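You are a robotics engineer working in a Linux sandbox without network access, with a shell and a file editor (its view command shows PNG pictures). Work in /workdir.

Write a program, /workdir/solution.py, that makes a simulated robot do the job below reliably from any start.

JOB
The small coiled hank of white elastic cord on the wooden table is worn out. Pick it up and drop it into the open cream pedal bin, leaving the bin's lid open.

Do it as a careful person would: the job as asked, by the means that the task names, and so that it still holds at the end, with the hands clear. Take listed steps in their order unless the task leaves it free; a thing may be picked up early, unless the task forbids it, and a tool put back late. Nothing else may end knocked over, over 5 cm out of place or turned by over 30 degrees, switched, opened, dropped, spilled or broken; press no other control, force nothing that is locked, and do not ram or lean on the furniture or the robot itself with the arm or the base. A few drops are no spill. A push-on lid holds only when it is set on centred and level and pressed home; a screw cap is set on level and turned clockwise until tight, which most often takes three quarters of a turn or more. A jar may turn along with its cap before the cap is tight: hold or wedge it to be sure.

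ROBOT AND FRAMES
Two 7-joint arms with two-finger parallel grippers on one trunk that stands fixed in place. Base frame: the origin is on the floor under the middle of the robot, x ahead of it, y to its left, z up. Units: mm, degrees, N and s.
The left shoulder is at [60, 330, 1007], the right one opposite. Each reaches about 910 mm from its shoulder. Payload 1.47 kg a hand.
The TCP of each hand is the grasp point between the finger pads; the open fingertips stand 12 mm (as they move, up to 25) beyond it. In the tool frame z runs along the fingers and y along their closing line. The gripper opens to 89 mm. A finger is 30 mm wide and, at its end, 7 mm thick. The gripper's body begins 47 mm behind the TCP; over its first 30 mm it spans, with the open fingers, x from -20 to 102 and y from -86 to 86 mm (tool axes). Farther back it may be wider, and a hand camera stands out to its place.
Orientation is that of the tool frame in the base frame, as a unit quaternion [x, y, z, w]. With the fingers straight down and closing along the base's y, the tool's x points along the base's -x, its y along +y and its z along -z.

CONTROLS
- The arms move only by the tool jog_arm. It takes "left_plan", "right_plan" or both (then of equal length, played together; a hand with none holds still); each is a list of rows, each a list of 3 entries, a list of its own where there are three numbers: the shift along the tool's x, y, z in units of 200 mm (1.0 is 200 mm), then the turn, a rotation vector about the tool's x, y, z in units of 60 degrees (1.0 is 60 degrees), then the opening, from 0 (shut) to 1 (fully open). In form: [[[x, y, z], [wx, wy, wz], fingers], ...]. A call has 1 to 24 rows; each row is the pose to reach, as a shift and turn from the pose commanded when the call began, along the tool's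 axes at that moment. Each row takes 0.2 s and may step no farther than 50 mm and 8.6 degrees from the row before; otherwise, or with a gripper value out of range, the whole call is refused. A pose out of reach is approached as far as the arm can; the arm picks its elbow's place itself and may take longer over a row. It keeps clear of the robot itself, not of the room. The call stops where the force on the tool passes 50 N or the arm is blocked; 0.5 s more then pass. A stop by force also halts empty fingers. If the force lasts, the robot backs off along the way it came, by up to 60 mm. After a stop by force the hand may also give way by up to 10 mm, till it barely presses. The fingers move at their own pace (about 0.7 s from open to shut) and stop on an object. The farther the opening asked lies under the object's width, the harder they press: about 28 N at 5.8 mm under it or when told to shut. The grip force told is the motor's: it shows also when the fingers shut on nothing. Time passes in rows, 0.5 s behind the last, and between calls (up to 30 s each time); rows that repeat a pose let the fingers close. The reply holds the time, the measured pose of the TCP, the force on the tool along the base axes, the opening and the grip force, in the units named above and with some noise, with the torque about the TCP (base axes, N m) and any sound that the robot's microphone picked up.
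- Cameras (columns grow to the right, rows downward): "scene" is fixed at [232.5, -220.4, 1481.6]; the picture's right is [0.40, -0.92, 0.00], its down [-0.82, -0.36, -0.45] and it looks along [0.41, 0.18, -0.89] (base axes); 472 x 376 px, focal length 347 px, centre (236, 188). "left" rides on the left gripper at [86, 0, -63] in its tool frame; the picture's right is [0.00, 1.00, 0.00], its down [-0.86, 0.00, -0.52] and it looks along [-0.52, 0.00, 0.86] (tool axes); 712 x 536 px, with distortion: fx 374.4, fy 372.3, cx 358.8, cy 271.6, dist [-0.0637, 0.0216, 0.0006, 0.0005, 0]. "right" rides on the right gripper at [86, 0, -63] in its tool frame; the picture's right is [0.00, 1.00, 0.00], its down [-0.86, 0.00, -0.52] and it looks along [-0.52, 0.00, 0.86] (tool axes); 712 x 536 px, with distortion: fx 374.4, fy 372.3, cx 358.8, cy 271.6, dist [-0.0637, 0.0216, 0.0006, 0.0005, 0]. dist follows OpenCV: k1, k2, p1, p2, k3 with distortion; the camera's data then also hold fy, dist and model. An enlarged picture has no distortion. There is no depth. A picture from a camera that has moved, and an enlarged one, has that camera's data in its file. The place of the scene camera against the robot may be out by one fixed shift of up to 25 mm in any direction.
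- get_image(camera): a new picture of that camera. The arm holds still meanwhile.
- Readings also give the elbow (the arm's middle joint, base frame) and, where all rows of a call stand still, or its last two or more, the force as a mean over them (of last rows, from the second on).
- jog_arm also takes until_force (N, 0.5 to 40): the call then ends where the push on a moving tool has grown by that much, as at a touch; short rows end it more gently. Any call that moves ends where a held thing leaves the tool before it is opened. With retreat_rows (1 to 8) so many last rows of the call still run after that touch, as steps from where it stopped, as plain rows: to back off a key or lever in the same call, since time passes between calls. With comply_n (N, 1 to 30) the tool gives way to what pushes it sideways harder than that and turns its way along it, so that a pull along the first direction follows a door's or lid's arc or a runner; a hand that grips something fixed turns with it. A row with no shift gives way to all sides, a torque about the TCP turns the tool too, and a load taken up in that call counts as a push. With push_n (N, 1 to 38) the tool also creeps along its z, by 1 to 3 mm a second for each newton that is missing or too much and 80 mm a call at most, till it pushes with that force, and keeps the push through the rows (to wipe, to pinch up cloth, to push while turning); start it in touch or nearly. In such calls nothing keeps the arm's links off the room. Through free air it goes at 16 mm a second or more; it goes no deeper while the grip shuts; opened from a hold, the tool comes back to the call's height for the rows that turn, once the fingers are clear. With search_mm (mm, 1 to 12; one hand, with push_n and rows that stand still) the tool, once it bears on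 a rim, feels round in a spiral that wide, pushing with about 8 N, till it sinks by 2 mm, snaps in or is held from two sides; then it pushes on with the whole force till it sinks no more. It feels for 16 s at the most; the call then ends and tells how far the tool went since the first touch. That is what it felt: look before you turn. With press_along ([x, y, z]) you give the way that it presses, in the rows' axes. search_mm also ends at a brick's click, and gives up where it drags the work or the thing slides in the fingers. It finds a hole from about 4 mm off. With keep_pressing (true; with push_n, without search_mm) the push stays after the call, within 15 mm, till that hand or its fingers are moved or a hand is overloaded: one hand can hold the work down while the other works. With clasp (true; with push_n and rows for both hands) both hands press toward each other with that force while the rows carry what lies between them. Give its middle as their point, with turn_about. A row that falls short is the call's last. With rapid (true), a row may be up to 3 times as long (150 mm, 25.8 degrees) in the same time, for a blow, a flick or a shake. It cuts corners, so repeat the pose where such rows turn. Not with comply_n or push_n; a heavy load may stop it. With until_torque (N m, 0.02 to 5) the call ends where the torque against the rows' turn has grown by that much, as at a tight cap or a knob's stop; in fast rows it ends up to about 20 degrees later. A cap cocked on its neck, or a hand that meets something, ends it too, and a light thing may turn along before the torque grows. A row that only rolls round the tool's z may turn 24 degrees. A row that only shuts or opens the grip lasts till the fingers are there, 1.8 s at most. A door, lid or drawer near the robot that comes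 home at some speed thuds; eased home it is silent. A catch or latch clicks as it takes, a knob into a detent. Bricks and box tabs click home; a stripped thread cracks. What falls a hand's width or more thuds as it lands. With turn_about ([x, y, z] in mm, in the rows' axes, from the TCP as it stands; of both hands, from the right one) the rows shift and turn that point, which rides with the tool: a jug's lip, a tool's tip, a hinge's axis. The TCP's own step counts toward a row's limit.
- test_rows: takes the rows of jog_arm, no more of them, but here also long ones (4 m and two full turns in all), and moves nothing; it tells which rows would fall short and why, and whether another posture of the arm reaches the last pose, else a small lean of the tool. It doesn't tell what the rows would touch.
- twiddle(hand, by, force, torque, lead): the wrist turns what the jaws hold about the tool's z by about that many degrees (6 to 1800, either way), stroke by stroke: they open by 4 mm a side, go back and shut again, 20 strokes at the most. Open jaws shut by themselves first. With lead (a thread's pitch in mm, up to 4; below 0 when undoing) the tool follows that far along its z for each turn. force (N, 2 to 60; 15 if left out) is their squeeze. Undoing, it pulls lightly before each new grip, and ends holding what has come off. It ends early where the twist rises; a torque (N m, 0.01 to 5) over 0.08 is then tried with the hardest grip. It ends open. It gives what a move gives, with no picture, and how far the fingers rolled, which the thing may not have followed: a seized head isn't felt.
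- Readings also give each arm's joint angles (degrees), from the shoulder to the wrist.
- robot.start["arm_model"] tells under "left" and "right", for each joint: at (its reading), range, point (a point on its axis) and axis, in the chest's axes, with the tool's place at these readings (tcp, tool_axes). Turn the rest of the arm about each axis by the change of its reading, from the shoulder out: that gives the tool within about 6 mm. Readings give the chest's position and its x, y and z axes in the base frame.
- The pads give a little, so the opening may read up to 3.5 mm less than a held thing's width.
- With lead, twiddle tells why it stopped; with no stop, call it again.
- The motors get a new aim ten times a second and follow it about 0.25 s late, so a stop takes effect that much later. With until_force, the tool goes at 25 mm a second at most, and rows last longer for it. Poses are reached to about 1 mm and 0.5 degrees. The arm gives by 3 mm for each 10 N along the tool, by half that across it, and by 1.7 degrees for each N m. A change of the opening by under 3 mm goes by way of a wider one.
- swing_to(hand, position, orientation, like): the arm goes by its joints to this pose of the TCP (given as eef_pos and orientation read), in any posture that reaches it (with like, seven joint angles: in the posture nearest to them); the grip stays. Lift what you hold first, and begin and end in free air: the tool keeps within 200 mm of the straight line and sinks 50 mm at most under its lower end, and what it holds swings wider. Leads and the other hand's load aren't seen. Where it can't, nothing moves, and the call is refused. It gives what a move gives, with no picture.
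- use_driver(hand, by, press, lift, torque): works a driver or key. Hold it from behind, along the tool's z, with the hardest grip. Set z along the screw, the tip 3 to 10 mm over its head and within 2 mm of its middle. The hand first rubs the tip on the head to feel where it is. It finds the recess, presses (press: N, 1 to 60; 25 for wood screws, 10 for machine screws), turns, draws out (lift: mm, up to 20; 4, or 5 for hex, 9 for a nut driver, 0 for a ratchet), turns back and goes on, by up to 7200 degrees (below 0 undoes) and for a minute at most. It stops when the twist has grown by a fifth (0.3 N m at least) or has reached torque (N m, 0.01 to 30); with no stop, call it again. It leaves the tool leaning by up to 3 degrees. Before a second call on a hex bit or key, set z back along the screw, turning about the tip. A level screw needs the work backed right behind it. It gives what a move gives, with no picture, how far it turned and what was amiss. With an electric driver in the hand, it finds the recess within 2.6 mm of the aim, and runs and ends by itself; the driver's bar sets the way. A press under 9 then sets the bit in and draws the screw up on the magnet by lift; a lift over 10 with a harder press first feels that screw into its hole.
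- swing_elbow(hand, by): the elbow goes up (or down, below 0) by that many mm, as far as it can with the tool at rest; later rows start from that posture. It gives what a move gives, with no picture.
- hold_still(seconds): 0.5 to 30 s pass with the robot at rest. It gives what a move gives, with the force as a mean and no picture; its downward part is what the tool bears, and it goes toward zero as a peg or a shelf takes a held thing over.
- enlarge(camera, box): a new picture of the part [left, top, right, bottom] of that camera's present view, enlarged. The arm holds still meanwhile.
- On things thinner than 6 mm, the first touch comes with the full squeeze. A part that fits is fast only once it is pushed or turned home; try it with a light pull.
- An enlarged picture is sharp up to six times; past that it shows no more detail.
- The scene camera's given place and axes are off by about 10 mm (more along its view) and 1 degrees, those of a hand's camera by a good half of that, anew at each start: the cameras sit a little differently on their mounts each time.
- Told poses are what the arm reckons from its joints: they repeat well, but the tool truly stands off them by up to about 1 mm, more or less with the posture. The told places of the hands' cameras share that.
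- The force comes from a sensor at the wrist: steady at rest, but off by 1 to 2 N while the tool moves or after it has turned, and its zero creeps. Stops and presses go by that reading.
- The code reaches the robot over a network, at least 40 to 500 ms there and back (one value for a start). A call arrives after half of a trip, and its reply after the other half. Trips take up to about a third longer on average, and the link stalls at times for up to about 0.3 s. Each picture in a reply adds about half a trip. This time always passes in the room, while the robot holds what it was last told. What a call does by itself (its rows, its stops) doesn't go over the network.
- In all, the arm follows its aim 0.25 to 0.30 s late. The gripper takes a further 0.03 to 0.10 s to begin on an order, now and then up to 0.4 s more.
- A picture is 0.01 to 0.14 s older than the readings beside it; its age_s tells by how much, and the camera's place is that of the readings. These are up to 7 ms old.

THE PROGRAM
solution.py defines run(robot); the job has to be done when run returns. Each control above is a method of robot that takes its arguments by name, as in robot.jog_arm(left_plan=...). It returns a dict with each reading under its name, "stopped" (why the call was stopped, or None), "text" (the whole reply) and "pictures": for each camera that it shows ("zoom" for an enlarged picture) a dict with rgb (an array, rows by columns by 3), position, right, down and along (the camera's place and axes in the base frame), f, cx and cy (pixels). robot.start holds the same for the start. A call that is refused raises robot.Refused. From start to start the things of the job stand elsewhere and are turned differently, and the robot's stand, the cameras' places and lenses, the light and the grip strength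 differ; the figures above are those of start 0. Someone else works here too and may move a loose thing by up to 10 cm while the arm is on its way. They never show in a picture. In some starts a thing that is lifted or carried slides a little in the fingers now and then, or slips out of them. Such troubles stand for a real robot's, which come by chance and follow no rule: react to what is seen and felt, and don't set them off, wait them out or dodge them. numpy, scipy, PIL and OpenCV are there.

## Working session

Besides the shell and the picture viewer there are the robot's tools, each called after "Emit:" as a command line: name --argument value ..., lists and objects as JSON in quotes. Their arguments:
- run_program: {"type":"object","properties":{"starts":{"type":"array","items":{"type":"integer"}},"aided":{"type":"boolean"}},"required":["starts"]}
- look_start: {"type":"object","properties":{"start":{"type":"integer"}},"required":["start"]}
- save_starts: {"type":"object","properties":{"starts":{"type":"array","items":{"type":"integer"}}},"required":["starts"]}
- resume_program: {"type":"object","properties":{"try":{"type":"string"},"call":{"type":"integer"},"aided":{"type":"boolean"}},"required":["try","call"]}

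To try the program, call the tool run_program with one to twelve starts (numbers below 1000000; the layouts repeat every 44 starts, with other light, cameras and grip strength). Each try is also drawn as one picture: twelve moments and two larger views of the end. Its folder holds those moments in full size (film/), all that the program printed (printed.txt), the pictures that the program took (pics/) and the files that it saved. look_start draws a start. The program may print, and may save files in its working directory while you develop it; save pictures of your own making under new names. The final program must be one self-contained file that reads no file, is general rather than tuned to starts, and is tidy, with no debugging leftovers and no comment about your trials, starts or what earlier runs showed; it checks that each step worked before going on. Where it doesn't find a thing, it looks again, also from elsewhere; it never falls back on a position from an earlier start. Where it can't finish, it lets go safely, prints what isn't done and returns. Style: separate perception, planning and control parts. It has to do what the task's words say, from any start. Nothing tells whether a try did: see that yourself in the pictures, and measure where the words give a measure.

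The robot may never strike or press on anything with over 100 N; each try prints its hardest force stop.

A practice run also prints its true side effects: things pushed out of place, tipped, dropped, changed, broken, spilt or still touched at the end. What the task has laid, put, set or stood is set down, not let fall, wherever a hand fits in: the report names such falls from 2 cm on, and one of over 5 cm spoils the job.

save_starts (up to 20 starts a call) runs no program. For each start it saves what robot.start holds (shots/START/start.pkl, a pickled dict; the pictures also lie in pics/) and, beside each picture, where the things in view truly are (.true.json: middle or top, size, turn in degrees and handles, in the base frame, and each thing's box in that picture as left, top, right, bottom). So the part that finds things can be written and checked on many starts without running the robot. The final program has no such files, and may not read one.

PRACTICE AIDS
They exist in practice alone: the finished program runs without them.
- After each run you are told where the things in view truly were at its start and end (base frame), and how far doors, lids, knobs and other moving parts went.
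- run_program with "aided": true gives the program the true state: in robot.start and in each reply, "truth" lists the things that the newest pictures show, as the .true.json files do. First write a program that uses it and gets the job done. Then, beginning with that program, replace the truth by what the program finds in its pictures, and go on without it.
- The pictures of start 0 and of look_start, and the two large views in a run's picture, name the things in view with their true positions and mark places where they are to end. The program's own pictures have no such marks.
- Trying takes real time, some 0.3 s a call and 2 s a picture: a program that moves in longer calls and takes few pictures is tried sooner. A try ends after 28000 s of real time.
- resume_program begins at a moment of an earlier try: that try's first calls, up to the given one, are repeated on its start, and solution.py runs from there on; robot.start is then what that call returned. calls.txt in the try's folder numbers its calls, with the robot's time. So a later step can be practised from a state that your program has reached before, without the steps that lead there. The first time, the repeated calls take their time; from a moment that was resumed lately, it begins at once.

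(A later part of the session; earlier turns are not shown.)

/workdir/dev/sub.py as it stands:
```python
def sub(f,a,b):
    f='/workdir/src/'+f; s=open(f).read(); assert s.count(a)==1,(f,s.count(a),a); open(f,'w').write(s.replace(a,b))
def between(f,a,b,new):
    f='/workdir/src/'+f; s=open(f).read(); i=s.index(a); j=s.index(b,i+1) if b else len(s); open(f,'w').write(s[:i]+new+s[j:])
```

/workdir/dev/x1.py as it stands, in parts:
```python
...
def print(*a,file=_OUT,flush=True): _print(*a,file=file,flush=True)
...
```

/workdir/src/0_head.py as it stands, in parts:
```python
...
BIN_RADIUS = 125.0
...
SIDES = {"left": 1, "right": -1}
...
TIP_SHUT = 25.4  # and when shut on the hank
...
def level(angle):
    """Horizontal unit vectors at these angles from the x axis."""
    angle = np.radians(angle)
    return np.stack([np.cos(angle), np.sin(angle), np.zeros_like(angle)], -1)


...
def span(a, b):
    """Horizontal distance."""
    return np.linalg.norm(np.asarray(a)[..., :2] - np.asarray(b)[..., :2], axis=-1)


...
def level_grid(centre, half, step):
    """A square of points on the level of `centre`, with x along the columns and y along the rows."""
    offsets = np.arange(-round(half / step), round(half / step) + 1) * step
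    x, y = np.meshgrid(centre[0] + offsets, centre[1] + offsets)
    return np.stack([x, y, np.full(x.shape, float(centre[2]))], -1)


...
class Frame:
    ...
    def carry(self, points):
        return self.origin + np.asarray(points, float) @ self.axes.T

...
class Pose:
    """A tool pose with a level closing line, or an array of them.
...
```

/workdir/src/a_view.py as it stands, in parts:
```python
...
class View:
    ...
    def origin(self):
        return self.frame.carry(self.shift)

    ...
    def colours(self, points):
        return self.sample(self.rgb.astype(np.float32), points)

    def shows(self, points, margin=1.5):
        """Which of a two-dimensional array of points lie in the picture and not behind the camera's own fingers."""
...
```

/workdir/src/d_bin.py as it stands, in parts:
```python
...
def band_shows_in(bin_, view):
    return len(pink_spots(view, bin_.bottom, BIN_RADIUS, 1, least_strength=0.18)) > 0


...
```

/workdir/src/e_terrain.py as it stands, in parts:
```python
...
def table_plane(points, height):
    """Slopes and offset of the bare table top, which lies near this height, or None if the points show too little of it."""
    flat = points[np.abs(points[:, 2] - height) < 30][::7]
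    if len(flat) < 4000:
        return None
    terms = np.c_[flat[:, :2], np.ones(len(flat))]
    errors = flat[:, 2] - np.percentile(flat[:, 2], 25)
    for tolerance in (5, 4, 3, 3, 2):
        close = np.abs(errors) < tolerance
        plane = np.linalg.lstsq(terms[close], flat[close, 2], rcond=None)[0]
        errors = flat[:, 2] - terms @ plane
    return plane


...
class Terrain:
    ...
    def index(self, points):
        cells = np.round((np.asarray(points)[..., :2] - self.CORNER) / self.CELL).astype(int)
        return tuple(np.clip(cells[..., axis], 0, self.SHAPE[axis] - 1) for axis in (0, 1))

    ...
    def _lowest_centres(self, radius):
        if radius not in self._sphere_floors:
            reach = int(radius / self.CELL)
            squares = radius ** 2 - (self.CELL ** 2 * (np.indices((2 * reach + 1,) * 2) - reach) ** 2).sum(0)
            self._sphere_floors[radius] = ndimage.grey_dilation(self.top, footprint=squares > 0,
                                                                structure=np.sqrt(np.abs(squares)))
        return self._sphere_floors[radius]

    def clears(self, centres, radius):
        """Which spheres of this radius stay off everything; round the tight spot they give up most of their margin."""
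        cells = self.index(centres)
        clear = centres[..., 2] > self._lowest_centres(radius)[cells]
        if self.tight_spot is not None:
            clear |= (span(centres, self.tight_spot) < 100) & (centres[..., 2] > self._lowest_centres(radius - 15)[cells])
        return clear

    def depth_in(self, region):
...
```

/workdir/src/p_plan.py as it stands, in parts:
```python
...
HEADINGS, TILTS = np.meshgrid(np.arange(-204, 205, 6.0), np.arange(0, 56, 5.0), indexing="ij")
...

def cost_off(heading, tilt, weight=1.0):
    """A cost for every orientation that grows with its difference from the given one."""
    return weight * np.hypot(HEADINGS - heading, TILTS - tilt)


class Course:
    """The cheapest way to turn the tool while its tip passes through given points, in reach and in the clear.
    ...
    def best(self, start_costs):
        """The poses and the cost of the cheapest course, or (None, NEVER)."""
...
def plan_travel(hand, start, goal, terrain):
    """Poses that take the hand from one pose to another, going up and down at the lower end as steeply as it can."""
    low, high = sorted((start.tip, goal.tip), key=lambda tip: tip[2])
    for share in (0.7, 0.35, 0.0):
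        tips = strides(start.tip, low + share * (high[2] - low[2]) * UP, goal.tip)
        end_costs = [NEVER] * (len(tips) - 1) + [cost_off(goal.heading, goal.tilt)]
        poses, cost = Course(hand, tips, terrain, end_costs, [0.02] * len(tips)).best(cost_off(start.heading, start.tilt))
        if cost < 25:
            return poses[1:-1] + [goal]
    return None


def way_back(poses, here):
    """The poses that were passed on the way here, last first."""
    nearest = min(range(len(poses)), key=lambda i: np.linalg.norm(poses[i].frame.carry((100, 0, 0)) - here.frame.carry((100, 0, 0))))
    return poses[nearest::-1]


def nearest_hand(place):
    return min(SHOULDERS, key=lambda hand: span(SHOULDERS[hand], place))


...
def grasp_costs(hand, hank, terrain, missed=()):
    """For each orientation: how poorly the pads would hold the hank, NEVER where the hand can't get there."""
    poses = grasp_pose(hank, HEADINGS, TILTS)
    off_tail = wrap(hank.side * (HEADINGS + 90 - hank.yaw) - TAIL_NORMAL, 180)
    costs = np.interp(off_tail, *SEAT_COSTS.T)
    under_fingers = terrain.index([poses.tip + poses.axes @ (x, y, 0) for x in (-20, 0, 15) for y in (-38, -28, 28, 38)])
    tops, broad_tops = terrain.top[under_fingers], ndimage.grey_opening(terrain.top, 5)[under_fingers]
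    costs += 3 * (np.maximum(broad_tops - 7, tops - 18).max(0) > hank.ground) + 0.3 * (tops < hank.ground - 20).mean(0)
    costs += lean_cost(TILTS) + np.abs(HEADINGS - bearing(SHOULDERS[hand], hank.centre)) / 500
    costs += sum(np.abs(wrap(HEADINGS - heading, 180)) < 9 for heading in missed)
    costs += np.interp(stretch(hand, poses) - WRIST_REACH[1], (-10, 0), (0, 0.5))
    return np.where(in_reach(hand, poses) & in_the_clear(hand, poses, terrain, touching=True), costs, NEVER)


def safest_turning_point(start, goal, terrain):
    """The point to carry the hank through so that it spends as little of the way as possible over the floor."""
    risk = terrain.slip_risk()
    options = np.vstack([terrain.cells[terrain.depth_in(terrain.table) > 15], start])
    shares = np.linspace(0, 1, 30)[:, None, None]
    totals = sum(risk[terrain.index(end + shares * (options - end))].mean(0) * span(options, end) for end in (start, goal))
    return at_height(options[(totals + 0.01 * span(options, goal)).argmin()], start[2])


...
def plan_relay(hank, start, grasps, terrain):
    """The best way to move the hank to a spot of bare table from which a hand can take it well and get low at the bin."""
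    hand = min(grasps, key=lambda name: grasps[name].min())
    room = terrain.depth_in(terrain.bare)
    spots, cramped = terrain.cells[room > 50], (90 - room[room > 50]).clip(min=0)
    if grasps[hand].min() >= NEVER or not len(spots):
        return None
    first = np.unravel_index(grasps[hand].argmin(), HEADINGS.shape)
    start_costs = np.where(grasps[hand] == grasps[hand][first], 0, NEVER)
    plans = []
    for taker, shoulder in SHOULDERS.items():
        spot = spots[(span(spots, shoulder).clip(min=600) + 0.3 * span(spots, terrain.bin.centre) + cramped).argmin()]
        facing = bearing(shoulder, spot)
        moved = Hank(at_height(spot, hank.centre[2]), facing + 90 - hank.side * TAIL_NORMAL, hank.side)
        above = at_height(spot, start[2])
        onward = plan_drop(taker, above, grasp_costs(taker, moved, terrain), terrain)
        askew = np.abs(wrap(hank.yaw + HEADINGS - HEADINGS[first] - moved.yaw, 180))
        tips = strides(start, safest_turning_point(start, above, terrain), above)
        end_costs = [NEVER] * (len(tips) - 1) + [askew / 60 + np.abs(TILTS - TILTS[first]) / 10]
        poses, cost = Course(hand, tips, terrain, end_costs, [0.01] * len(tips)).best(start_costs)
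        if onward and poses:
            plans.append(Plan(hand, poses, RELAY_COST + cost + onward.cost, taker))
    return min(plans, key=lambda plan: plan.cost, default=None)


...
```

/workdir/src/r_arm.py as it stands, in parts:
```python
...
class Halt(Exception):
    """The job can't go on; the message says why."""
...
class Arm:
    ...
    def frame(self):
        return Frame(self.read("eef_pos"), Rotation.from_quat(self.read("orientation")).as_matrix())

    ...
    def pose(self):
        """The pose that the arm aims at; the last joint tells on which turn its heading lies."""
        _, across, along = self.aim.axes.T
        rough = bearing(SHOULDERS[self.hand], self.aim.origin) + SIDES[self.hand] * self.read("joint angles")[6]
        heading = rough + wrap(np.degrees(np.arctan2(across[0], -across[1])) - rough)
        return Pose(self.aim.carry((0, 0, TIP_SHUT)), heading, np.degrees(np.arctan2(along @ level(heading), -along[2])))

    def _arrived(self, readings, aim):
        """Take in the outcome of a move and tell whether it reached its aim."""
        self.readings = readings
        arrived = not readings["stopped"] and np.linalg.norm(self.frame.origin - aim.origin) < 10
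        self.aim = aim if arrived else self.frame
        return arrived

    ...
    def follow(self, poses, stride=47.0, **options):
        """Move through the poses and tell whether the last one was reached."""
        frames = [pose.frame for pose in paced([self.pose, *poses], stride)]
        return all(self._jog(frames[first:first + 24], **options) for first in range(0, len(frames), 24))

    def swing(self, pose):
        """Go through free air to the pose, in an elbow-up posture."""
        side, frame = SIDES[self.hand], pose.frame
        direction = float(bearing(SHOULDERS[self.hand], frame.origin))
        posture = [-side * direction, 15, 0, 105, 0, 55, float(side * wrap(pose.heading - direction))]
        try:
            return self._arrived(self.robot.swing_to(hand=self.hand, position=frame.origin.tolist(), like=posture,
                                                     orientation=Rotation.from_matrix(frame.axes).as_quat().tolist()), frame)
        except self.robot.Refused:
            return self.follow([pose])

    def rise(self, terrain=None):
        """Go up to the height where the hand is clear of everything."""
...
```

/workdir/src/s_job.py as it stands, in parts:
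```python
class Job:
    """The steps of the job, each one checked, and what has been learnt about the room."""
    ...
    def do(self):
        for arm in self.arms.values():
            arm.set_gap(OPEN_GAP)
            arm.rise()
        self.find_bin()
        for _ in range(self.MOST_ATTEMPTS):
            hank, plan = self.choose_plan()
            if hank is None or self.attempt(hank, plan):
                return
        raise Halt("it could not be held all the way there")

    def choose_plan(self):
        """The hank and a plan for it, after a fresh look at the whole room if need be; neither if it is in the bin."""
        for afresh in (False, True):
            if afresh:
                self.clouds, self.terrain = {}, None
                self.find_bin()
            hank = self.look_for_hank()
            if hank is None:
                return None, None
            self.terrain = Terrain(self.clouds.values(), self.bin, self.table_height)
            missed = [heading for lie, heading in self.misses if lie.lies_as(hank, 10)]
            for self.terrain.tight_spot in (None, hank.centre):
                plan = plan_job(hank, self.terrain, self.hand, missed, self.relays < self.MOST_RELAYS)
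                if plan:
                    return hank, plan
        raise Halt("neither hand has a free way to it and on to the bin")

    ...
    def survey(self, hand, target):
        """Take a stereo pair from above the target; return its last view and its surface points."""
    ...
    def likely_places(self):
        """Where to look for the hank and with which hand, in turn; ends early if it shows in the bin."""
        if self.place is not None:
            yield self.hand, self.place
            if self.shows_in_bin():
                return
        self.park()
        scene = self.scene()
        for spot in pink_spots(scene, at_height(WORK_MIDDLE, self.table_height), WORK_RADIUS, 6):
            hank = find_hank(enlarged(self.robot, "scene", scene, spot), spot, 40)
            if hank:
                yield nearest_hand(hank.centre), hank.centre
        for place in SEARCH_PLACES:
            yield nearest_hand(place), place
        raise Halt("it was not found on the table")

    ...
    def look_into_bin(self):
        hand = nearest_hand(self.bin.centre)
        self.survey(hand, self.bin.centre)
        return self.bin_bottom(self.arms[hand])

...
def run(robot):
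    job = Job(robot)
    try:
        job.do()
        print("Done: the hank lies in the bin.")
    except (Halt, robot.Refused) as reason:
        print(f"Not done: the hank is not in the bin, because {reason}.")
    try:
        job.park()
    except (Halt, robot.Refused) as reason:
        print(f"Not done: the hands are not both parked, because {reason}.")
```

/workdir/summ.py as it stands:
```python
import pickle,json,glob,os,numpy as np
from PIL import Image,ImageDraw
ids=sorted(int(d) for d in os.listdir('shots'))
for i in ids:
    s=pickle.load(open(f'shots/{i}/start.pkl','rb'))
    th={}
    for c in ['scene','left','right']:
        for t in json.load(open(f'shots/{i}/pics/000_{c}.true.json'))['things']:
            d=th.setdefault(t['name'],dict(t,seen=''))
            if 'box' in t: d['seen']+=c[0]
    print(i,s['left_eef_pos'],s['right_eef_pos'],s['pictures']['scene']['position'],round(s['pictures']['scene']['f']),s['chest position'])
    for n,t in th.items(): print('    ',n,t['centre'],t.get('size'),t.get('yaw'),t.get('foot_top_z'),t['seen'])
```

```bash
cd /workdir && cp -r src dev/src_042 && cat > dev/tidy1.py <<'E'
from sub import *
sub('e_terrain.py','''"""Slopes and offset of the bare table top, which lies near this height, or None if the points show too little of it."""''',
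 '''"""Slopes and offset of the bare table top near this height, or None if the points show too little of it."""''')
sub('e_terrain.py','''        """Which spheres of this radius stay off everything; round the tight spot they give up most of their margin."""
        cells = self.index(centres)
        clear = centres[..., 2] > self._lowest_centres(radius)[cells]
        if self.tight_spot is not None:
            clear |= (span(centres, self.tight_spot) < 100) & (centres[..., 2] > self._lowest_centres(radius - 15)[cells])
        return clear
''','''        """Which spheres of this radius stay off everything; round the tight spot they give up most of their margin."""
        cells, heights = self.index(centres), centres[..., 2]
        clear = heights > self._lowest_centres(radius)[cells]
        if self.tight_spot is not None:
            clear |= (span(centres, self.tight_spot) < 100) & (heights > self._lowest_centres(radius - 15)[cells])
        return clear
''')
sub('p_plan.py','''        poses, cost = Course(hand, tips, terrain, end_costs, [0.02] * len(tips)).best(cost_off(start.heading, start.tilt))
''','''        course = Course(hand, tips, terrain, end_costs, [0.02] * len(tips))
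        poses, cost = course.best(cost_off(start.heading, start.tilt))
''')
sub('p_plan.py','''    nearest = min(range(len(poses)), key=lambda i: np.linalg.norm(poses[i].frame.carry((100, 0, 0)) - here.frame.carry((100, 0, 0))))
    return poses[nearest::-1]
''','''    marks = np.array([pose.frame.carry((100, 0, 0)) for pose in [here, *poses]])  # off the axis, so that turns count
    nearest = np.linalg.norm(marks[1:] - marks[0], axis=1).argmin()
    return poses[nearest::-1]
''')
sub('p_plan.py','''def cost_off(heading, tilt, weight=1.0):''','''def cost_off(heading, tilt):''')
sub('p_plan.py','''return weight * np.hypot(HEADINGS - heading''','''return np.hypot(HEADINGS - heading''')
sub('p_plan.py','''    under_fingers = terrain.index([poses.tip + poses.axes @ (x, y, 0) for x in (-20, 0, 15) for y in (-38, -28, 28, 38)])
''','''    footprint = [poses.tip + poses.axes @ (x, y, 0) for x in (-20, 0, 15) for y in (-38, -28, 28, 38)]
    under_fingers = terrain.index(footprint)
''')
sub('p_plan.py','''    totals = sum(risk[terrain.index(end + shares * (options - end))].mean(0) * span(options, end) for end in (start, goal))
''','''    totals = sum(risk[terrain.index(end + shares * (options - end))].mean(0) * span(options, end)
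                 for end in (start, goal))
''')
sub('p_plan.py','''"""The best way to move the hank to a spot of bare table from which a hand can take it well and get low at the bin."""''',
 '''"""The best way to lay the hank on bare table, where a hand that gets low at the bin can take it well."""''')
sub('r_arm.py','''        return Pose(self.aim.carry((0, 0, TIP_SHUT)), heading, np.degrees(np.arctan2(along @ level(heading), -along[2])))
''','''        tilt = np.degrees(np.arctan2(along @ level(heading), -along[2]))
        return Pose(self.aim.carry((0, 0, TIP_SHUT)), heading, tilt)
''')
sub('r_arm.py','''        try:
            return self._arrived(self.robot.swing_to(hand=self.hand, position=frame.origin.tolist(), like=posture,
                                                     orientation=Rotation.from_matrix(frame.axes).as_quat().tolist()), frame)
        except self.robot.Refused:
            return self.follow([pose])
''','''        try:
            readings = self.robot.swing_to(hand=self.hand, position=frame.origin.tolist(), like=posture,
                                           orientation=Rotation.from_matrix(frame.axes).as_quat().tolist())
        except self.robot.Refused:
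            return self.follow([pose])
        return self._arrived(readings, frame)
''')
sub('s_job.py','''            for self.terrain.tight_spot in (None, hank.centre):
                plan =''','''            for tight_spot in (None, hank.centre):
                self.terrain.tight_spot = tight_spot
                plan =''')
sub('s_job.py','''raise Halt("it could not be held all the way there")''','''raise Halt("the hank could not be held all the way to the bin")''')
sub('s_job.py','''raise Halt("neither hand has a free way to it and on to the bin")''','''raise Halt("neither hand has a free way to the hank and on to the bin")''')
sub('s_job.py','''raise Halt("it was not found on the table")''','''raise Halt("the hank was found neither on the table nor in the bin")''')
sub('s_job.py','''print(f"Not done: the hank is not in the bin, because {reason}.")''','''print(f"Not done: putting the hank into the bin, because {reason}.")''')
sub('s_job.py','''print(f"Not done: the hands are not both parked, because {reason}.")''','''print(f"Not done: parking the hands, because {reason}.")''')
E
python dev/tidy1.py && awk 'length>120 {print FILENAME": "FNR": "length}' src/*.py
cat > dev/x2.py <<'E'

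# ---- experiment: exercise the before/after check
def _gain(bin_, before, after):
    grid = level_grid(bin_.bottom, BIN_RADIUS, 1.0)
    old, new = (cv2.GaussianBlur(np.log(view.colours(grid).mean(2) + 8), (0, 0), 1.0) for view in (before, after))
    inside = (span(grid, bin_.bottom) < BIN_RADIUS - 5) & before.shows(grid) & after.shows(grid)
    gain = new - cv2.dilate(old, np.ones((5, 5))) - np.median(new - old)
    return int(np.count_nonzero(inside & (gain > 0.3))), round(float(gain[inside].max()),2), round(float(inside.sum()/(np.pi*120**2)),2)
_do=Job.do
def _do2(self):
    _pu=Job.pick_up
    _cp=Job.choose_plan
    first=[True]
    def cp(s):
        if first[0]:
            first[0]=False
            hand=nearest_hand(s.bin.centre); s.survey(hand,np.array([600.,SIDES[hand]*100,750.]))
            v=s.look_into_bin(); print('EMPTY',band_shows_in(s.bin,v),_gain(s.bin,s.empty_bin,v))
        return _cp(s)
    Job.choose_plan=cp
    _do(self)
    v=self.look_into_bin(); print('FULL',band_shows_in(self.bin,v),_gain(self.bin,self.empty_bin,v))
Job.do=_do2
E
./build.sh dbg dev/x2.py; cat dev/summ.py
```

```text
1215 solution.py
import re,sys,glob
for n in sys.argv[1:]:
  for r in sorted(glob.glob(f'/workdir/runs/{int(n):03d}_start*'),key=lambda r:int(r.split('start')[1])):
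    L=open(r+'/trace.txt').read().split('\n'); o=[]; last=''
    for l in L:
        s=l.strip()
        if 'jog_arm' in s: last=re.search(r'gap (\S+) gf (\S+)',s).expand(r'\1/\2')
        if s.startswith('plan_job'):
            m=re.search(r'Plan\((\w)\w*>(\w)\w* cost (\S+) n \d+ Pose\(\[[^]]*\] (\S+) (\S+)\)\.\.Pose\(\[.*?([\d.]+) *\] (\S+) (\S+)\)',s)
            o.append(f'\n     '+','.join(x.split('.')[0] for x in re.search(r'Hank\(\[([^]]*)',s)[1].split())+f' {m[1]}{"" if m[2]=="N" else ">"+m[2]} c{m[3]} h{m[4]} t{m[5]} z{float(m[6]):.0f} t{m[8][:-1]}' if m else 'NOPLAN')
        for k,v in (('pick_up -> False','PICKFAIL'),('drop -> False','DROPFAIL'),('drop -> True','ok'),('bin_still_there -> False','BINMOVED'),('shows_in_bin -> False','notinbin')):
            if s.startswith(k): o.append(v)
        if s.startswith(('band_shows','cord_has')): o.append(s[:4]+'+-'[s.endswith('False')])
        if s.startswith('pinch('): o.append(f'pinch {last}'+'!'*s.endswith('False'))
        if s.startswith('touch_down') and s.endswith('None'): o.append('NOTOUCH')
        if s.startswith('plan_travel') and s.endswith('None'): o.append('NOTRAVEL')
        if 'REFUSED' in s: o.append('REFUSED')
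        if 'held thing left' in s: o.append('LEFT@'+re.search(r'\[[^]]*\]',s)[0])
        elif 'stopped' in s and 'force on the tool changed' not in s: o.append('STOP:'+s[s.index('stopped'):][:70])
        if s.startswith('follow') and s.endswith('False') and 'stopped' not in prev: o.append('SHORT')
        if re.match(r'find_hank.* 28\.5\]',s): o.append('('+s[-8:].strip(')')+')')
        if 'leant' in s: o.append('LEANT:'+s[s.index('leant')-20:][:60])
        prev=s
    print(r.split('/')[-1],f"surveys {sum('survey(' in l for l in L)}",' '.join(o))
```

Emit:
run_program --starts '[67,68,69,70,71,72,73,89,91,93]'

```text
start 67: the program ran to its end; ended at 294 s after 208 calls; force stops 0; side effects: none; picture: runs/043_start67/film.png
truly, at the start (base frame, mm): elastic cord hank middle [536.0, 265.0, 753.0], turned -23.0 degrees; pedal bin middle [630.0, -326.0, 172.0], turned -176.0 degrees; die press lever middle [806.0, 280.0, 881.0], turned to -0.0 degrees (shut 0.0, open 36.0); cotton square middle [725.0, -16.0, 763.0], its own corners [[621.0, 85.0, 764.0], [619.0, -108.0, 763.0], [816.0, -111.0, 763.0], [818.0, 83.0, 763.0]], 100% lying open; stiff felt square middle [765.0, 175.0, 751.0], turned -96.0 degrees; wool pressing mat middle [730.0, -12.0, 756.0], turned -90.0 degrees
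truly, at the end (base frame, mm): elastic cord hank middle [578.0, -371.0, 27.0], turned -116.0 degrees; pedal bin middle [630.0, -326.0, 172.0], turned -176.0 degrees
truly, parts that move: die press lever turns from 0 (shut) to 36 (open) degrees: -0 at the start, -0 to -0 on the way, -0 at the end; pedal bin lid turns from 0 (shut) to 94 (open) degrees: 94 at the start, 94 to 94 on the way, 94 at the end; left craft cupboard door turns from 0 (shut) to 108 (open) degrees: 0 at the start, 0 to 0 on the way, 0 at the end; pedal turns from 0 (shut) to 6 (open) degrees: -0 at the start, -0 to -0 on the way, -0 at the end
EMPTY False (0, 0.06, 1.0)
FULL True (99, 0.63, 1.0)
Done: the hank lies in the bin.

start 68: the program ran to its end; ended at 220 s after 156 calls; force stops 0; side effects: none; picture: runs/043_start68/film.png
truly, at the start (base frame, mm): elastic cord hank middle [722.0, 100.0, 753.0], turned 99.0 degrees; pedal bin middle [485.0, -338.0, 172.0], turned -56.0 degrees
truly, at the end (base frame, mm): elastic cord hank middle [516.0, -391.0, 27.0], turned 159.0 degrees; pedal bin middle [485.0, -338.0, 172.0], turned -56.0 degrees
truly, parts that move: pedal bin lid turns from 0 (shut) to 94 (open) degrees: 94 at the start, 94 to 94 on the way, 94 at the end; left craft cupboard door turns from 0 (shut) to 108 (open) degrees: 0 at the start, 0 to 0 on the way, 0 at the end; pedal turns from 0 (shut) to 6 (open) degrees: -0 at the start, -0 to -0 on the way, -0 at the end
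EMPTY False (0, 0.03, 1.0)
FULL True (192, 0.82, 1.0)
Done: the hank lies in the bin.

start 69: the program ran to its end; ended at 360 s after 209 calls; force stops 0; side effects: none; picture: runs/043_start69/film.png
truly, at the start (base frame, mm): elastic cord hank middle [825.0, 91.0, 753.0], turned -92.0 degrees; pedal bin middle [445.0, 97.0, 172.0], turned 38.0 degrees
truly, at the end (base frame, mm): elastic cord hank middle [445.0, 106.0, 27.0], turned -133.0 degrees; pedal bin middle [445.0, 97.0, 172.0], turned 38.0 degrees
truly, parts that move: pedal bin lid turns from 0 (shut) to 94 (open) degrees: 94 at the start, 94 to 94 on the way, 94 at the end; pedal turns from 0 (shut) to 6 (open) degrees: -0 at the start, -0 to -0 on the way, -0 at the end
EMPTY False (0, 0.07, 1.0)
FULL True (232, 1.23, 1.0)
Done: the hank lies in the bin.

start 70: the program ran to its end; ended at 160 s after 96 calls; force stops 0; side effects: none; picture: runs/043_start70/film.png
truly, at the start (base frame, mm): elastic cord hank middle [597.0, 297.0, 753.0], turned -68.0 degrees; pedal bin middle [562.0, -303.0, 172.0], turned -84.0 degrees; cotton square middle [775.0, 134.0, 763.0], its own corners [[671.0, 235.0, 764.0], [669.0, 42.0, 763.0], [867.0, 39.0, 763.0], [868.0, 232.0, 763.0]], 100% lying open; wool pressing mat middle [780.0, 138.0, 756.0], turned -90.0 degrees; stiff felt square middle [815.0, 325.0, 751.0], turned -96.0 degrees; die press lever middle [856.0, 430.0, 881.0], turned to -0.0 degrees (shut 0.0, open 36.0)
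truly, at the end (base frame, mm): elastic cord hank middle [587.0, -235.0, 27.0], turned -157.0 degrees; pedal bin middle [562.0, -303.0, 172.0], turned -84.0 degrees
truly, parts that move: die press lever turns from 0 (shut) to 36 (open) degrees: -0 at the start, -0 to -0 on the way, -0 at the end; pedal bin lid turns from 0 (shut) to 94 (open) degrees: 94 at the start, 94 to 94 on the way, 94 at the end; left craft cupboard door turns from 0 (shut) to 108 (open) degrees: 0 at the start, 0 to 0 on the way, 0 at the end
EMPTY False (0, 0.06, 1.0)
FULL True (155, 0.67, 1.0)
Done: the hank lies in the bin.

start 71: the program ran to its end; ended at 546 s after 376 calls; force stops 0; side effects: none; picture: runs/043_start71/film.png
truly, at the start (base frame, mm): elastic cord hank middle [764.0, 58.0, 753.0], turned -168.0 degrees; pedal bin middle [552.0, -112.0, 172.0], turned 20.0 degrees
truly, at the end (base frame, mm): elastic cord hank middle [580.0, -63.0, 26.0], turned 94.0 degrees; pedal bin middle [552.0, -112.0, 172.0], turned 20.0 degrees
truly, parts that move: pedal bin lid turns from 0 (shut) to 94 (open) degrees: 94 at the start, 94 to 94 on the way, 94 at the end; left craft cupboard door turns from 0 (shut) to 108 (open) degrees: 0 at the start, 0 to 0 on the way, 0 at the end; pedal turns from 0 (shut) to 6 (open) degrees: -0 at the start, -0 to -0 on the way, -0 at the end
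EMPTY False (0, 0.03, 1.0)
FULL True (328, 0.81, 1.0)
Done: the hank lies in the bin.

start 72: the program ran to its end; ended at 126 s after 94 calls; force stops 0; side effects: none; picture: runs/043_start72/film.png
truly, at the start (base frame, mm): elastic cord hank middle [783.0, 125.0, 753.0], turned -36.0 degrees; pedal bin middle [381.0, 67.0, 172.0], turned 56.0 degrees
truly, at the end (base frame, mm): elastic cord hank middle [405.0, 111.0, 27.0], turned -115.0 degrees; pedal bin middle [381.0, 67.0, 172.0], turned 56.0 degrees
truly, parts that move: pedal bin lid turns from 0 (shut) to 94 (open) degrees: 94 at the start, 94 to 94 on the way, 94 at the end; pedal turns from 0 (shut) to 6 (open) degrees: -0 at the start, -0 to -0 on the way, -0 at the end
EMPTY False (0, 0.04, 1.0)
FULL True (102, 0.49, 1.0)
Done: the hank lies in the bin.

start 73: the program ran to its end; ended at 141 s after 96 calls; force stops 0; side effects: none; picture: runs/043_start73/film.png
truly, at the start (base frame, mm): elastic cord hank middle [747.0, 6.0, 753.0], turned -54.0 degrees; pedal bin middle [414.0, -225.0, 172.0], turned -3.0 degrees
truly, at the end (base frame, mm): elastic cord hank middle [430.0, -289.0, 27.0], turned -97.0 degrees; pedal bin middle [414.0, -225.0, 172.0], turned -3.0 degrees
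truly, parts that move: pedal bin lid turns from 0 (shut) to 94 (open) degrees: 94 at the start, 94 to 94 on the way, 94 at the end; pedal turns from 0 (shut) to 6 (open) degrees: -0 at the start, -0 to -0 on the way, -0 at the end; left craft cupboard door turns from 0 (shut) to 108 (open) degrees: 0 at the start, 0 to 0 on the way, 0 at the end
EMPTY False (0, 0.05, 1.0)
FULL True (116, 0.53, 1.0)
Done: the hank lies in the bin.

start 89: the program ran to its end; ended at 195 s after 130 calls; force stops 0; side effects: elastic hank was dropped, not set down; picture: runs/043_start89/film.png
truly, at the start (base frame, mm): elastic cord hank middle [675.0, 309.0, 753.0], turned -128.0 degrees; pedal bin middle [340.0, -431.0, 172.0], turned 28.0 degrees; cotton square middle [775.0, 34.0, 763.0], its own corners [[671.0, 136.0, 764.0], [669.0, -58.0, 763.0], [867.0, -61.0, 763.0], [868.0, 133.0, 763.0]], 100% lying open; wool pressing mat middle [780.0, 38.0, 756.0], turned -90.0 degrees; stiff felt square middle [815.0, 225.0, 751.0], turned -96.0 degrees
truly, at the end (base frame, mm): elastic cord hank middle [354.0, -520.0, 27.0], turned 47.0 degrees; pedal bin middle [340.0, -431.0, 172.0], turned 28.0 degrees
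truly, parts that move: die press lever turns from 0 (shut) to 36 (open) degrees: -0 at the start, -0 to -0 on the way, -0 at the end; pedal bin lid turns from 0 (shut) to 94 (open) degrees: 94 at the start, 94 to 94 on the way, 94 at the end
EMPTY False (0, 0.03, 1.0)
FULL True (7, 0.36, 1.0)
Done: the hank lies in the bin.

start 91: the program ran to its end; ended at 139 s after 87 calls; force stops 0; side effects: none; picture: runs/043_start91/film.png
truly, at the start (base frame, mm): elastic cord hank middle [464.0, 632.0, 753.0], turned -26.0 degrees; pedal bin middle [581.0, -58.0, 172.0], turned 77.0 degrees; die press lever middle [584.0, 768.0, 881.0], turned to -0.0 degrees (shut 0.0, open 36.0); tailor's chalk middle [338.0, 808.0, 753.0], turned -25.0 degrees; stiff felt square middle [629.0, 665.0, 751.0], turned -51.0 degrees
truly, at the end (base frame, mm): elastic cord hank middle [569.0, -64.0, 27.0], turned -22.0 degrees; pedal bin middle [581.0, -58.0, 172.0], turned 77.0 degrees; die press lever middle [584.0, 768.0, 881.0], turned to -0.0 degrees (shut 0.0, open 36.0); tailor's chalk middle [338.0, 808.0, 753.0], turned -25.0 degrees
truly, parts that move: die press lever turns from 0 (shut) to 36 (open) degrees: -0 at the start, -0 to -0 on the way, -0 at the end; pedal bin lid turns from 0 (shut) to 94 (open) degrees: 94 at the start, 94 to 94 on the way, 94 at the end; pedal turns from 0 (shut) to 6 (open) degrees: -0 at the start, -0 to -0 on the way, -0 at the end
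EMPTY False (0, 0.06, 1.0)
FULL True (49, 0.41, 1.0)
Done: the hank lies in the bin.

start 93: the program ran to its end; ended at 257 s after 169 calls; force stops 0; side effects: none; picture: runs/043_start93/film.png
truly, at the start (base frame, mm): elastic cord hank middle [825.0, 250.0, 753.0], turned 1.0 degrees; pedal bin middle [373.0, -226.0, 172.0], turned -91.0 degrees; sponge middle [805.0, -479.0, 816.0]
truly, at the end (base frame, mm): elastic cord hank middle [372.0, -209.0, 27.0], turned -119.0 degrees; pedal bin middle [373.0, -226.0, 172.0], turned -91.0 degrees
truly, parts that move: pedal bin lid turns from 0 (shut) to 94 (open) degrees: 94 at the start, 94 to 94 on the way, 94 at the end; left craft cupboard door turns from 0 (shut) to 108 (open) degrees: 0 at the start, 0 to 0 on the way, 0 at the end; pedal turns from 0 (shut) to 6 (open) degrees: -0 at the start, -0 to -0 on the way, -0 at the end
EMPTY False (0, 0.17, 1.0)
FULL True (39, 0.44, 1.0)
Done: the hank lies in the bin.
```

```bash
cd /workdir && python dev/summ.py 43; grep -n -A60 '^ *drop(' runs/043_start89/trace.txt | cut -c1-260 | head -70
```

```text
043_start67 surveys 12 band- 
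     535,268,749 r c1.68 h108 t25 z380 t0 pinch 26.4/1.1 PICKFAIL 
     529,264,752 r c1.10 h96 t20 z380 t0 pinch 20.4/0.3! PICKFAIL 
     526,271,755 r c0.35 h84 t15 z380 t0 LEFT@[530.2, 277.8, 781.6] pinch 20.0/0.1! PICKFAIL 
     520,275,754 r c0.35 h72 t15 z380 t0 pinch 24.8/1.0 band+ ok band+
043_start68 surveys 10 band- 
     722,99,747 r c1.02 h66 t25 z380 t0 PICKFAIL 
     700,33,745 r c0.32 h84 t10 z380 t0 pinch 22.5/1.1 PICKFAIL 
     701,35,754 r c0.18 h78 t10 z380 t0 pinch 23.7/2.0 band+ ok band+
043_start69 surveys 11 band- 
     821,89,747 l>r c2.30 h30 t35 z789 t35 pinch 26.4/1.5 PICKFAIL 
     822,90,754 l>r c2.08 h18 t30 z796 t30 pinch 20.4/0.0! PICKFAIL 
     827,90,754 r>r c2.08 h42 t50 z796 t50 pinch 26.4/1.8 
     621,53,753 r c0.03 h36 t0 z380 t0 pinch 25.6/1.7 band+ ok band+
043_start70 surveys 7 band- 
     597,298,751 l c1.39 h78 t0 z504 t50 pinch 25.1/2.2 band+ ok band+
043_start71 surveys 16 band- 
     764,56,754 l>r c2.13 h-18 t15 z796 t15 pinch 20.8/0.1! PICKFAIL 
     764,55,754 l>r c2.13 h-6 t10 z796 t10 pinch 19.2/0.0! PICKFAIL 
     764,56,751 l>r c2.13 h-30 t15 z793 t15 pinch 20.0/0.6! PICKFAIL 
     764,57,753 l>r c2.13 h6 t15 z794 t15 pinch 19.2/0.1! PICKFAIL 
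     764,56,752 l>r c2.13 h-42 t15 z794 t15 pinch 20.3/0.1! PICKFAIL 
     769,53,752 l>r c2.17 h-54 t15 z794 t15 pinch 20.3/0.0! PICKFAIL 
     768,53,755 l>r c2.17 h-30 t15 z797 t15 pinch 20.3/0.0! PICKFAIL 
     768,54,752 l>r c2.16 h-18 t15 z794 t15 pinch 19.5/0.1! PICKFAIL 
     769,53,751 l>r c2.17 h-42 t15 z793 t15 pinch 24.8/1.6 
     599,86,753 r c0.06 h24 t0 z380 t0 pinch 25.3/2.0 band+ ok band+
043_start72 surveys 7 band- 
     788,124,751 l c0.49 h-60 t15 z380 t5 pinch 24.8/1.1 band+ ok band+
043_start73 surveys 7 band- 
     743,2,750 r c0.89 h84 t25 z380 t0 pinch 26.0/1.9 band+ ok band+
043_start89 surveys 11 band- 
     677,309,755 l>r c2.12 h30 t35 z797 t35 PICKFAIL 
     653,255,757 r c1.65 h24 t35 z380 t0 pinch 25.3/1.3 DROPFAIL band+ band+
043_start91 surveys 7 band- 
     457,633,749 l c0.39 h-54 t0 z421 t0 pinch 24.8/1.2 band+ ok band+
043_start93 surveys 10 band- 
     822,253,749 l c0.24 h-24 t15 z380 t10 PICKFAIL 
     864,163,750 l>r c2.16 h-48 t40 z792 t40 pinch 21.1/1.2 PICKFAIL 
     863,165,751 l>r c2.13 h-60 t45 z793 t45 pinch 19.5/2.3 
     636,71,753 r c0.03 h18 t0 z380 t0 pinch 25.1/1.5 band+ ok band+
166:drop(right, [29: ..Pose([ 346. -420.  380.] 78 0)]) ...
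167-    #101 t153.7 jog_arm right n22 [345.3, -422.2, 697.8] ask 24.5 gap 24.8 gf 0.1 F [0.3, -0.4, -0.4] el [  40. -567. 1186.]  ['heard: thud, thud']
168-  follow(right, [21: ..Pose([ 346.  -420.   673.3] 78 5)]) -> True
169-    #102 t154.8 jog_arm right n2 [345.4, -422.3, 697.7] ask 24.5 gap 24.8 gf 0.0 F [0.3, -0.3, -0.3] el [  41. -567. 1186.]  
170-  holds(right) -> False
171-    #103 t155.9 jog_arm right n2 [345.4, -422.3, 697.7] ask 24.5 gap 24.8 gf 0.1 F [0.2, -0.3, -0.4] el [  41. -567. 1186.]  
172-  holds(right) -> False
173-  #104 t157.6 jog_arm right n3 [345.4, -422.3, 697.7] ask 55.0 gap 54.7 gf 0.1 F [0.2, -0.1, -0.5] el [  41. -567. 1186.]  
174-drop -> False
175-look_for_hank() ...
176-  survey(right, [653.5 255.1 747.6]) ...
177-    plan_travel(right, Pose([ 346.  -420.   673.3] 78 5), Pose([ 384.3 -432.1 1075. ] -17 30)) -> [17: ..Pose([ 384.3 -432.1 1075. ] -17 30)]
178-      #105 t161.7 jog_arm right n17 [370.7, -428.2, 1096.9] ask 55.0 gap 54.7 gf 0.0 F [0.3, 0.1, -0.3] el [-139. -477. 1172.]  
179-    follow(right, [17: ..Pose([ 384.3 -432.1 1075. ] -17 30)]) -> True
180-    #106 t166.4 swing_to right n0 [552.0, 197.3, 1097.1] ask 0.0 gap 54.7 gf 0.1 F [0.4, 0.1, 0.1] el [ 185. -196. 1242.]  
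181-    #107 t168.2 hold_still right n0 [552.2, 197.2, 1097.0] ask 0.0 gap 54.7 gf 0.1 F [0.3, 0.1, 0.4] el [ 185. -197. 1242.]  
182-    #108 get_image {'camera': 'right'} 
183-      #109 t169.6 jog_arm right n2 [593.6, 155.7, 1097.4] ask 55.0 gap 54.7 gf 0.0 F [0.3, -0.1, 0.5] el [ 197. -209. 1242.]  
184-    follow(right, [Pose([ 603.3  163.6 1075. ] 45 30)]) -> True
185-    #110 t171.5 hold_still right n0 [594.0, 155.3, 1097.4] ask 0.0 gap 54.7 gf 0.0 F [0.2, -0.1, -0.1] el [ 197. -209. 1242.]  
186-    #111 get_image {'camera': 'right'} 
187-  survey -> [, arr(236658, 3)]
188-  find_hank([653.5 255.1 747.6], 400) -> None
189-  shows_in_bin() ...
190-    survey(right, [ 346. -420.  345.]) ...
191-      #112 t175.4 swing_to right n0 [381.4, -400.4, 1097.4] ask 0.0 gap 54.7 gf 0.1 F [0.3, -0.3, 0.3] el [-144. -290. 1220.]  
192-      #113 t177.2 hold_still right n0 [381.9, -400.1, 1097.6] ask 0.0 gap 54.7 gf 0.0 F [0.7, -0.2, 0.5] el [-143. -290. 1221.]  
193-      #114 get_image {'camera': 'right'} 
194-        #115 t178.6 jog_arm right n2 [362.2, -456.4, 1096.5] ask 55.0 gap 54.7 gf 0.1 F [0.1, -0.3, 0.1] el [-146. -289. 1218.]  
195-      follow(right, [Pose([ 375.3 -460.7 1075. ] -17 30)]) -> True
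196-      #116 t180.5 hold_still right n0 [362.6, -456.2, 1096.8] ask 0.0 gap 54.7 gf 0.1 F [0.3, -0.1, 0.4] el [-145. -289. 1219.]  
197-      #117 get_image {'camera': 'right'} 
198-    survey -> [, arr(193194, 3)]
199-    #118 t183.0 hold_still right n0 [362.6, -456.2, 1096.8] ask 0.0 gap 54.7 gf 0.0 F [0.1, -0.1, 0.4] el [-145. -289. 1219.]  
200-    #119 get_image {'camera': 'right'} 
201-    #120 enlarge {'camera': 'right', 'box': [283, 231, 417, 331]} 
202-    band_shows_in(Bin([ 346. -420.  345.] 117.0)) -> True
203-  shows_in_bin -> True
204-look_for_hank -> None
205-survey(right, [ 346. -420.  345.]) ...
206-  #121 t184.7 swing_to right n0 [381.6, -399.1, 1097.2] ask 0.0 gap 54.7 gf 0.0 F [0.4, -0.1, -0.1] el [-143. -289. 1221.]  
207-  #122 t186.5 hold_still right n0 [381.5, -399.5, 1097.4] ask 0.0 gap 54.7 gf 0.0 F [0.4, 0.0, -0.1] el [-143. -290. 1220.]  
208-  #123 get_image {'camera': 'right'} 
209-    #124 t187.9 jog_arm right n2 [362.7, -456.9, 1096.3] ask 55.0 gap 54.7 gf 0.1 F [0.1, -0.5, -0.2] el [-146. -289. 1218.]  
210-  follow(right, [Pose([ 375.3 -460.7 1075. ] -17 30)]) -> True
211-  #125 t189.8 hold_still right n0 [362.8, -456.7, 1096.6] ask 0.0 gap 54.7 gf 0.1 F [0.2, -0.1, 0.1] el [-145. -289. 1218.]  
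212-  #126 get_image {'camera': 'right'} 
213-survey -> [, arr(190774, 3)]
214-#127 t192.4 hold_still right n0 [362.8, -456.7, 1096.6] ask 0.0 gap 54.7 gf 0.0 F [0.1, -0.1, 0.1] el [-146. -289. 1218.]  
215-#128 get_image {'camera': 'right'} 
216-#129 enlarge {'camera': 'right', 'box': [284, 231, 417, 332]} 
217-band_shows_in(Bin([ 346. -420.  345.] 117.0)) -> True
218-#130 t194.6 swing_to right n0 [329.9, -600.4, 1101.0] ask 0.0 gap 54.7 gf 0.0 F [0.3, -0.4, 0.1] el [  28. -301. 1302.]  
```

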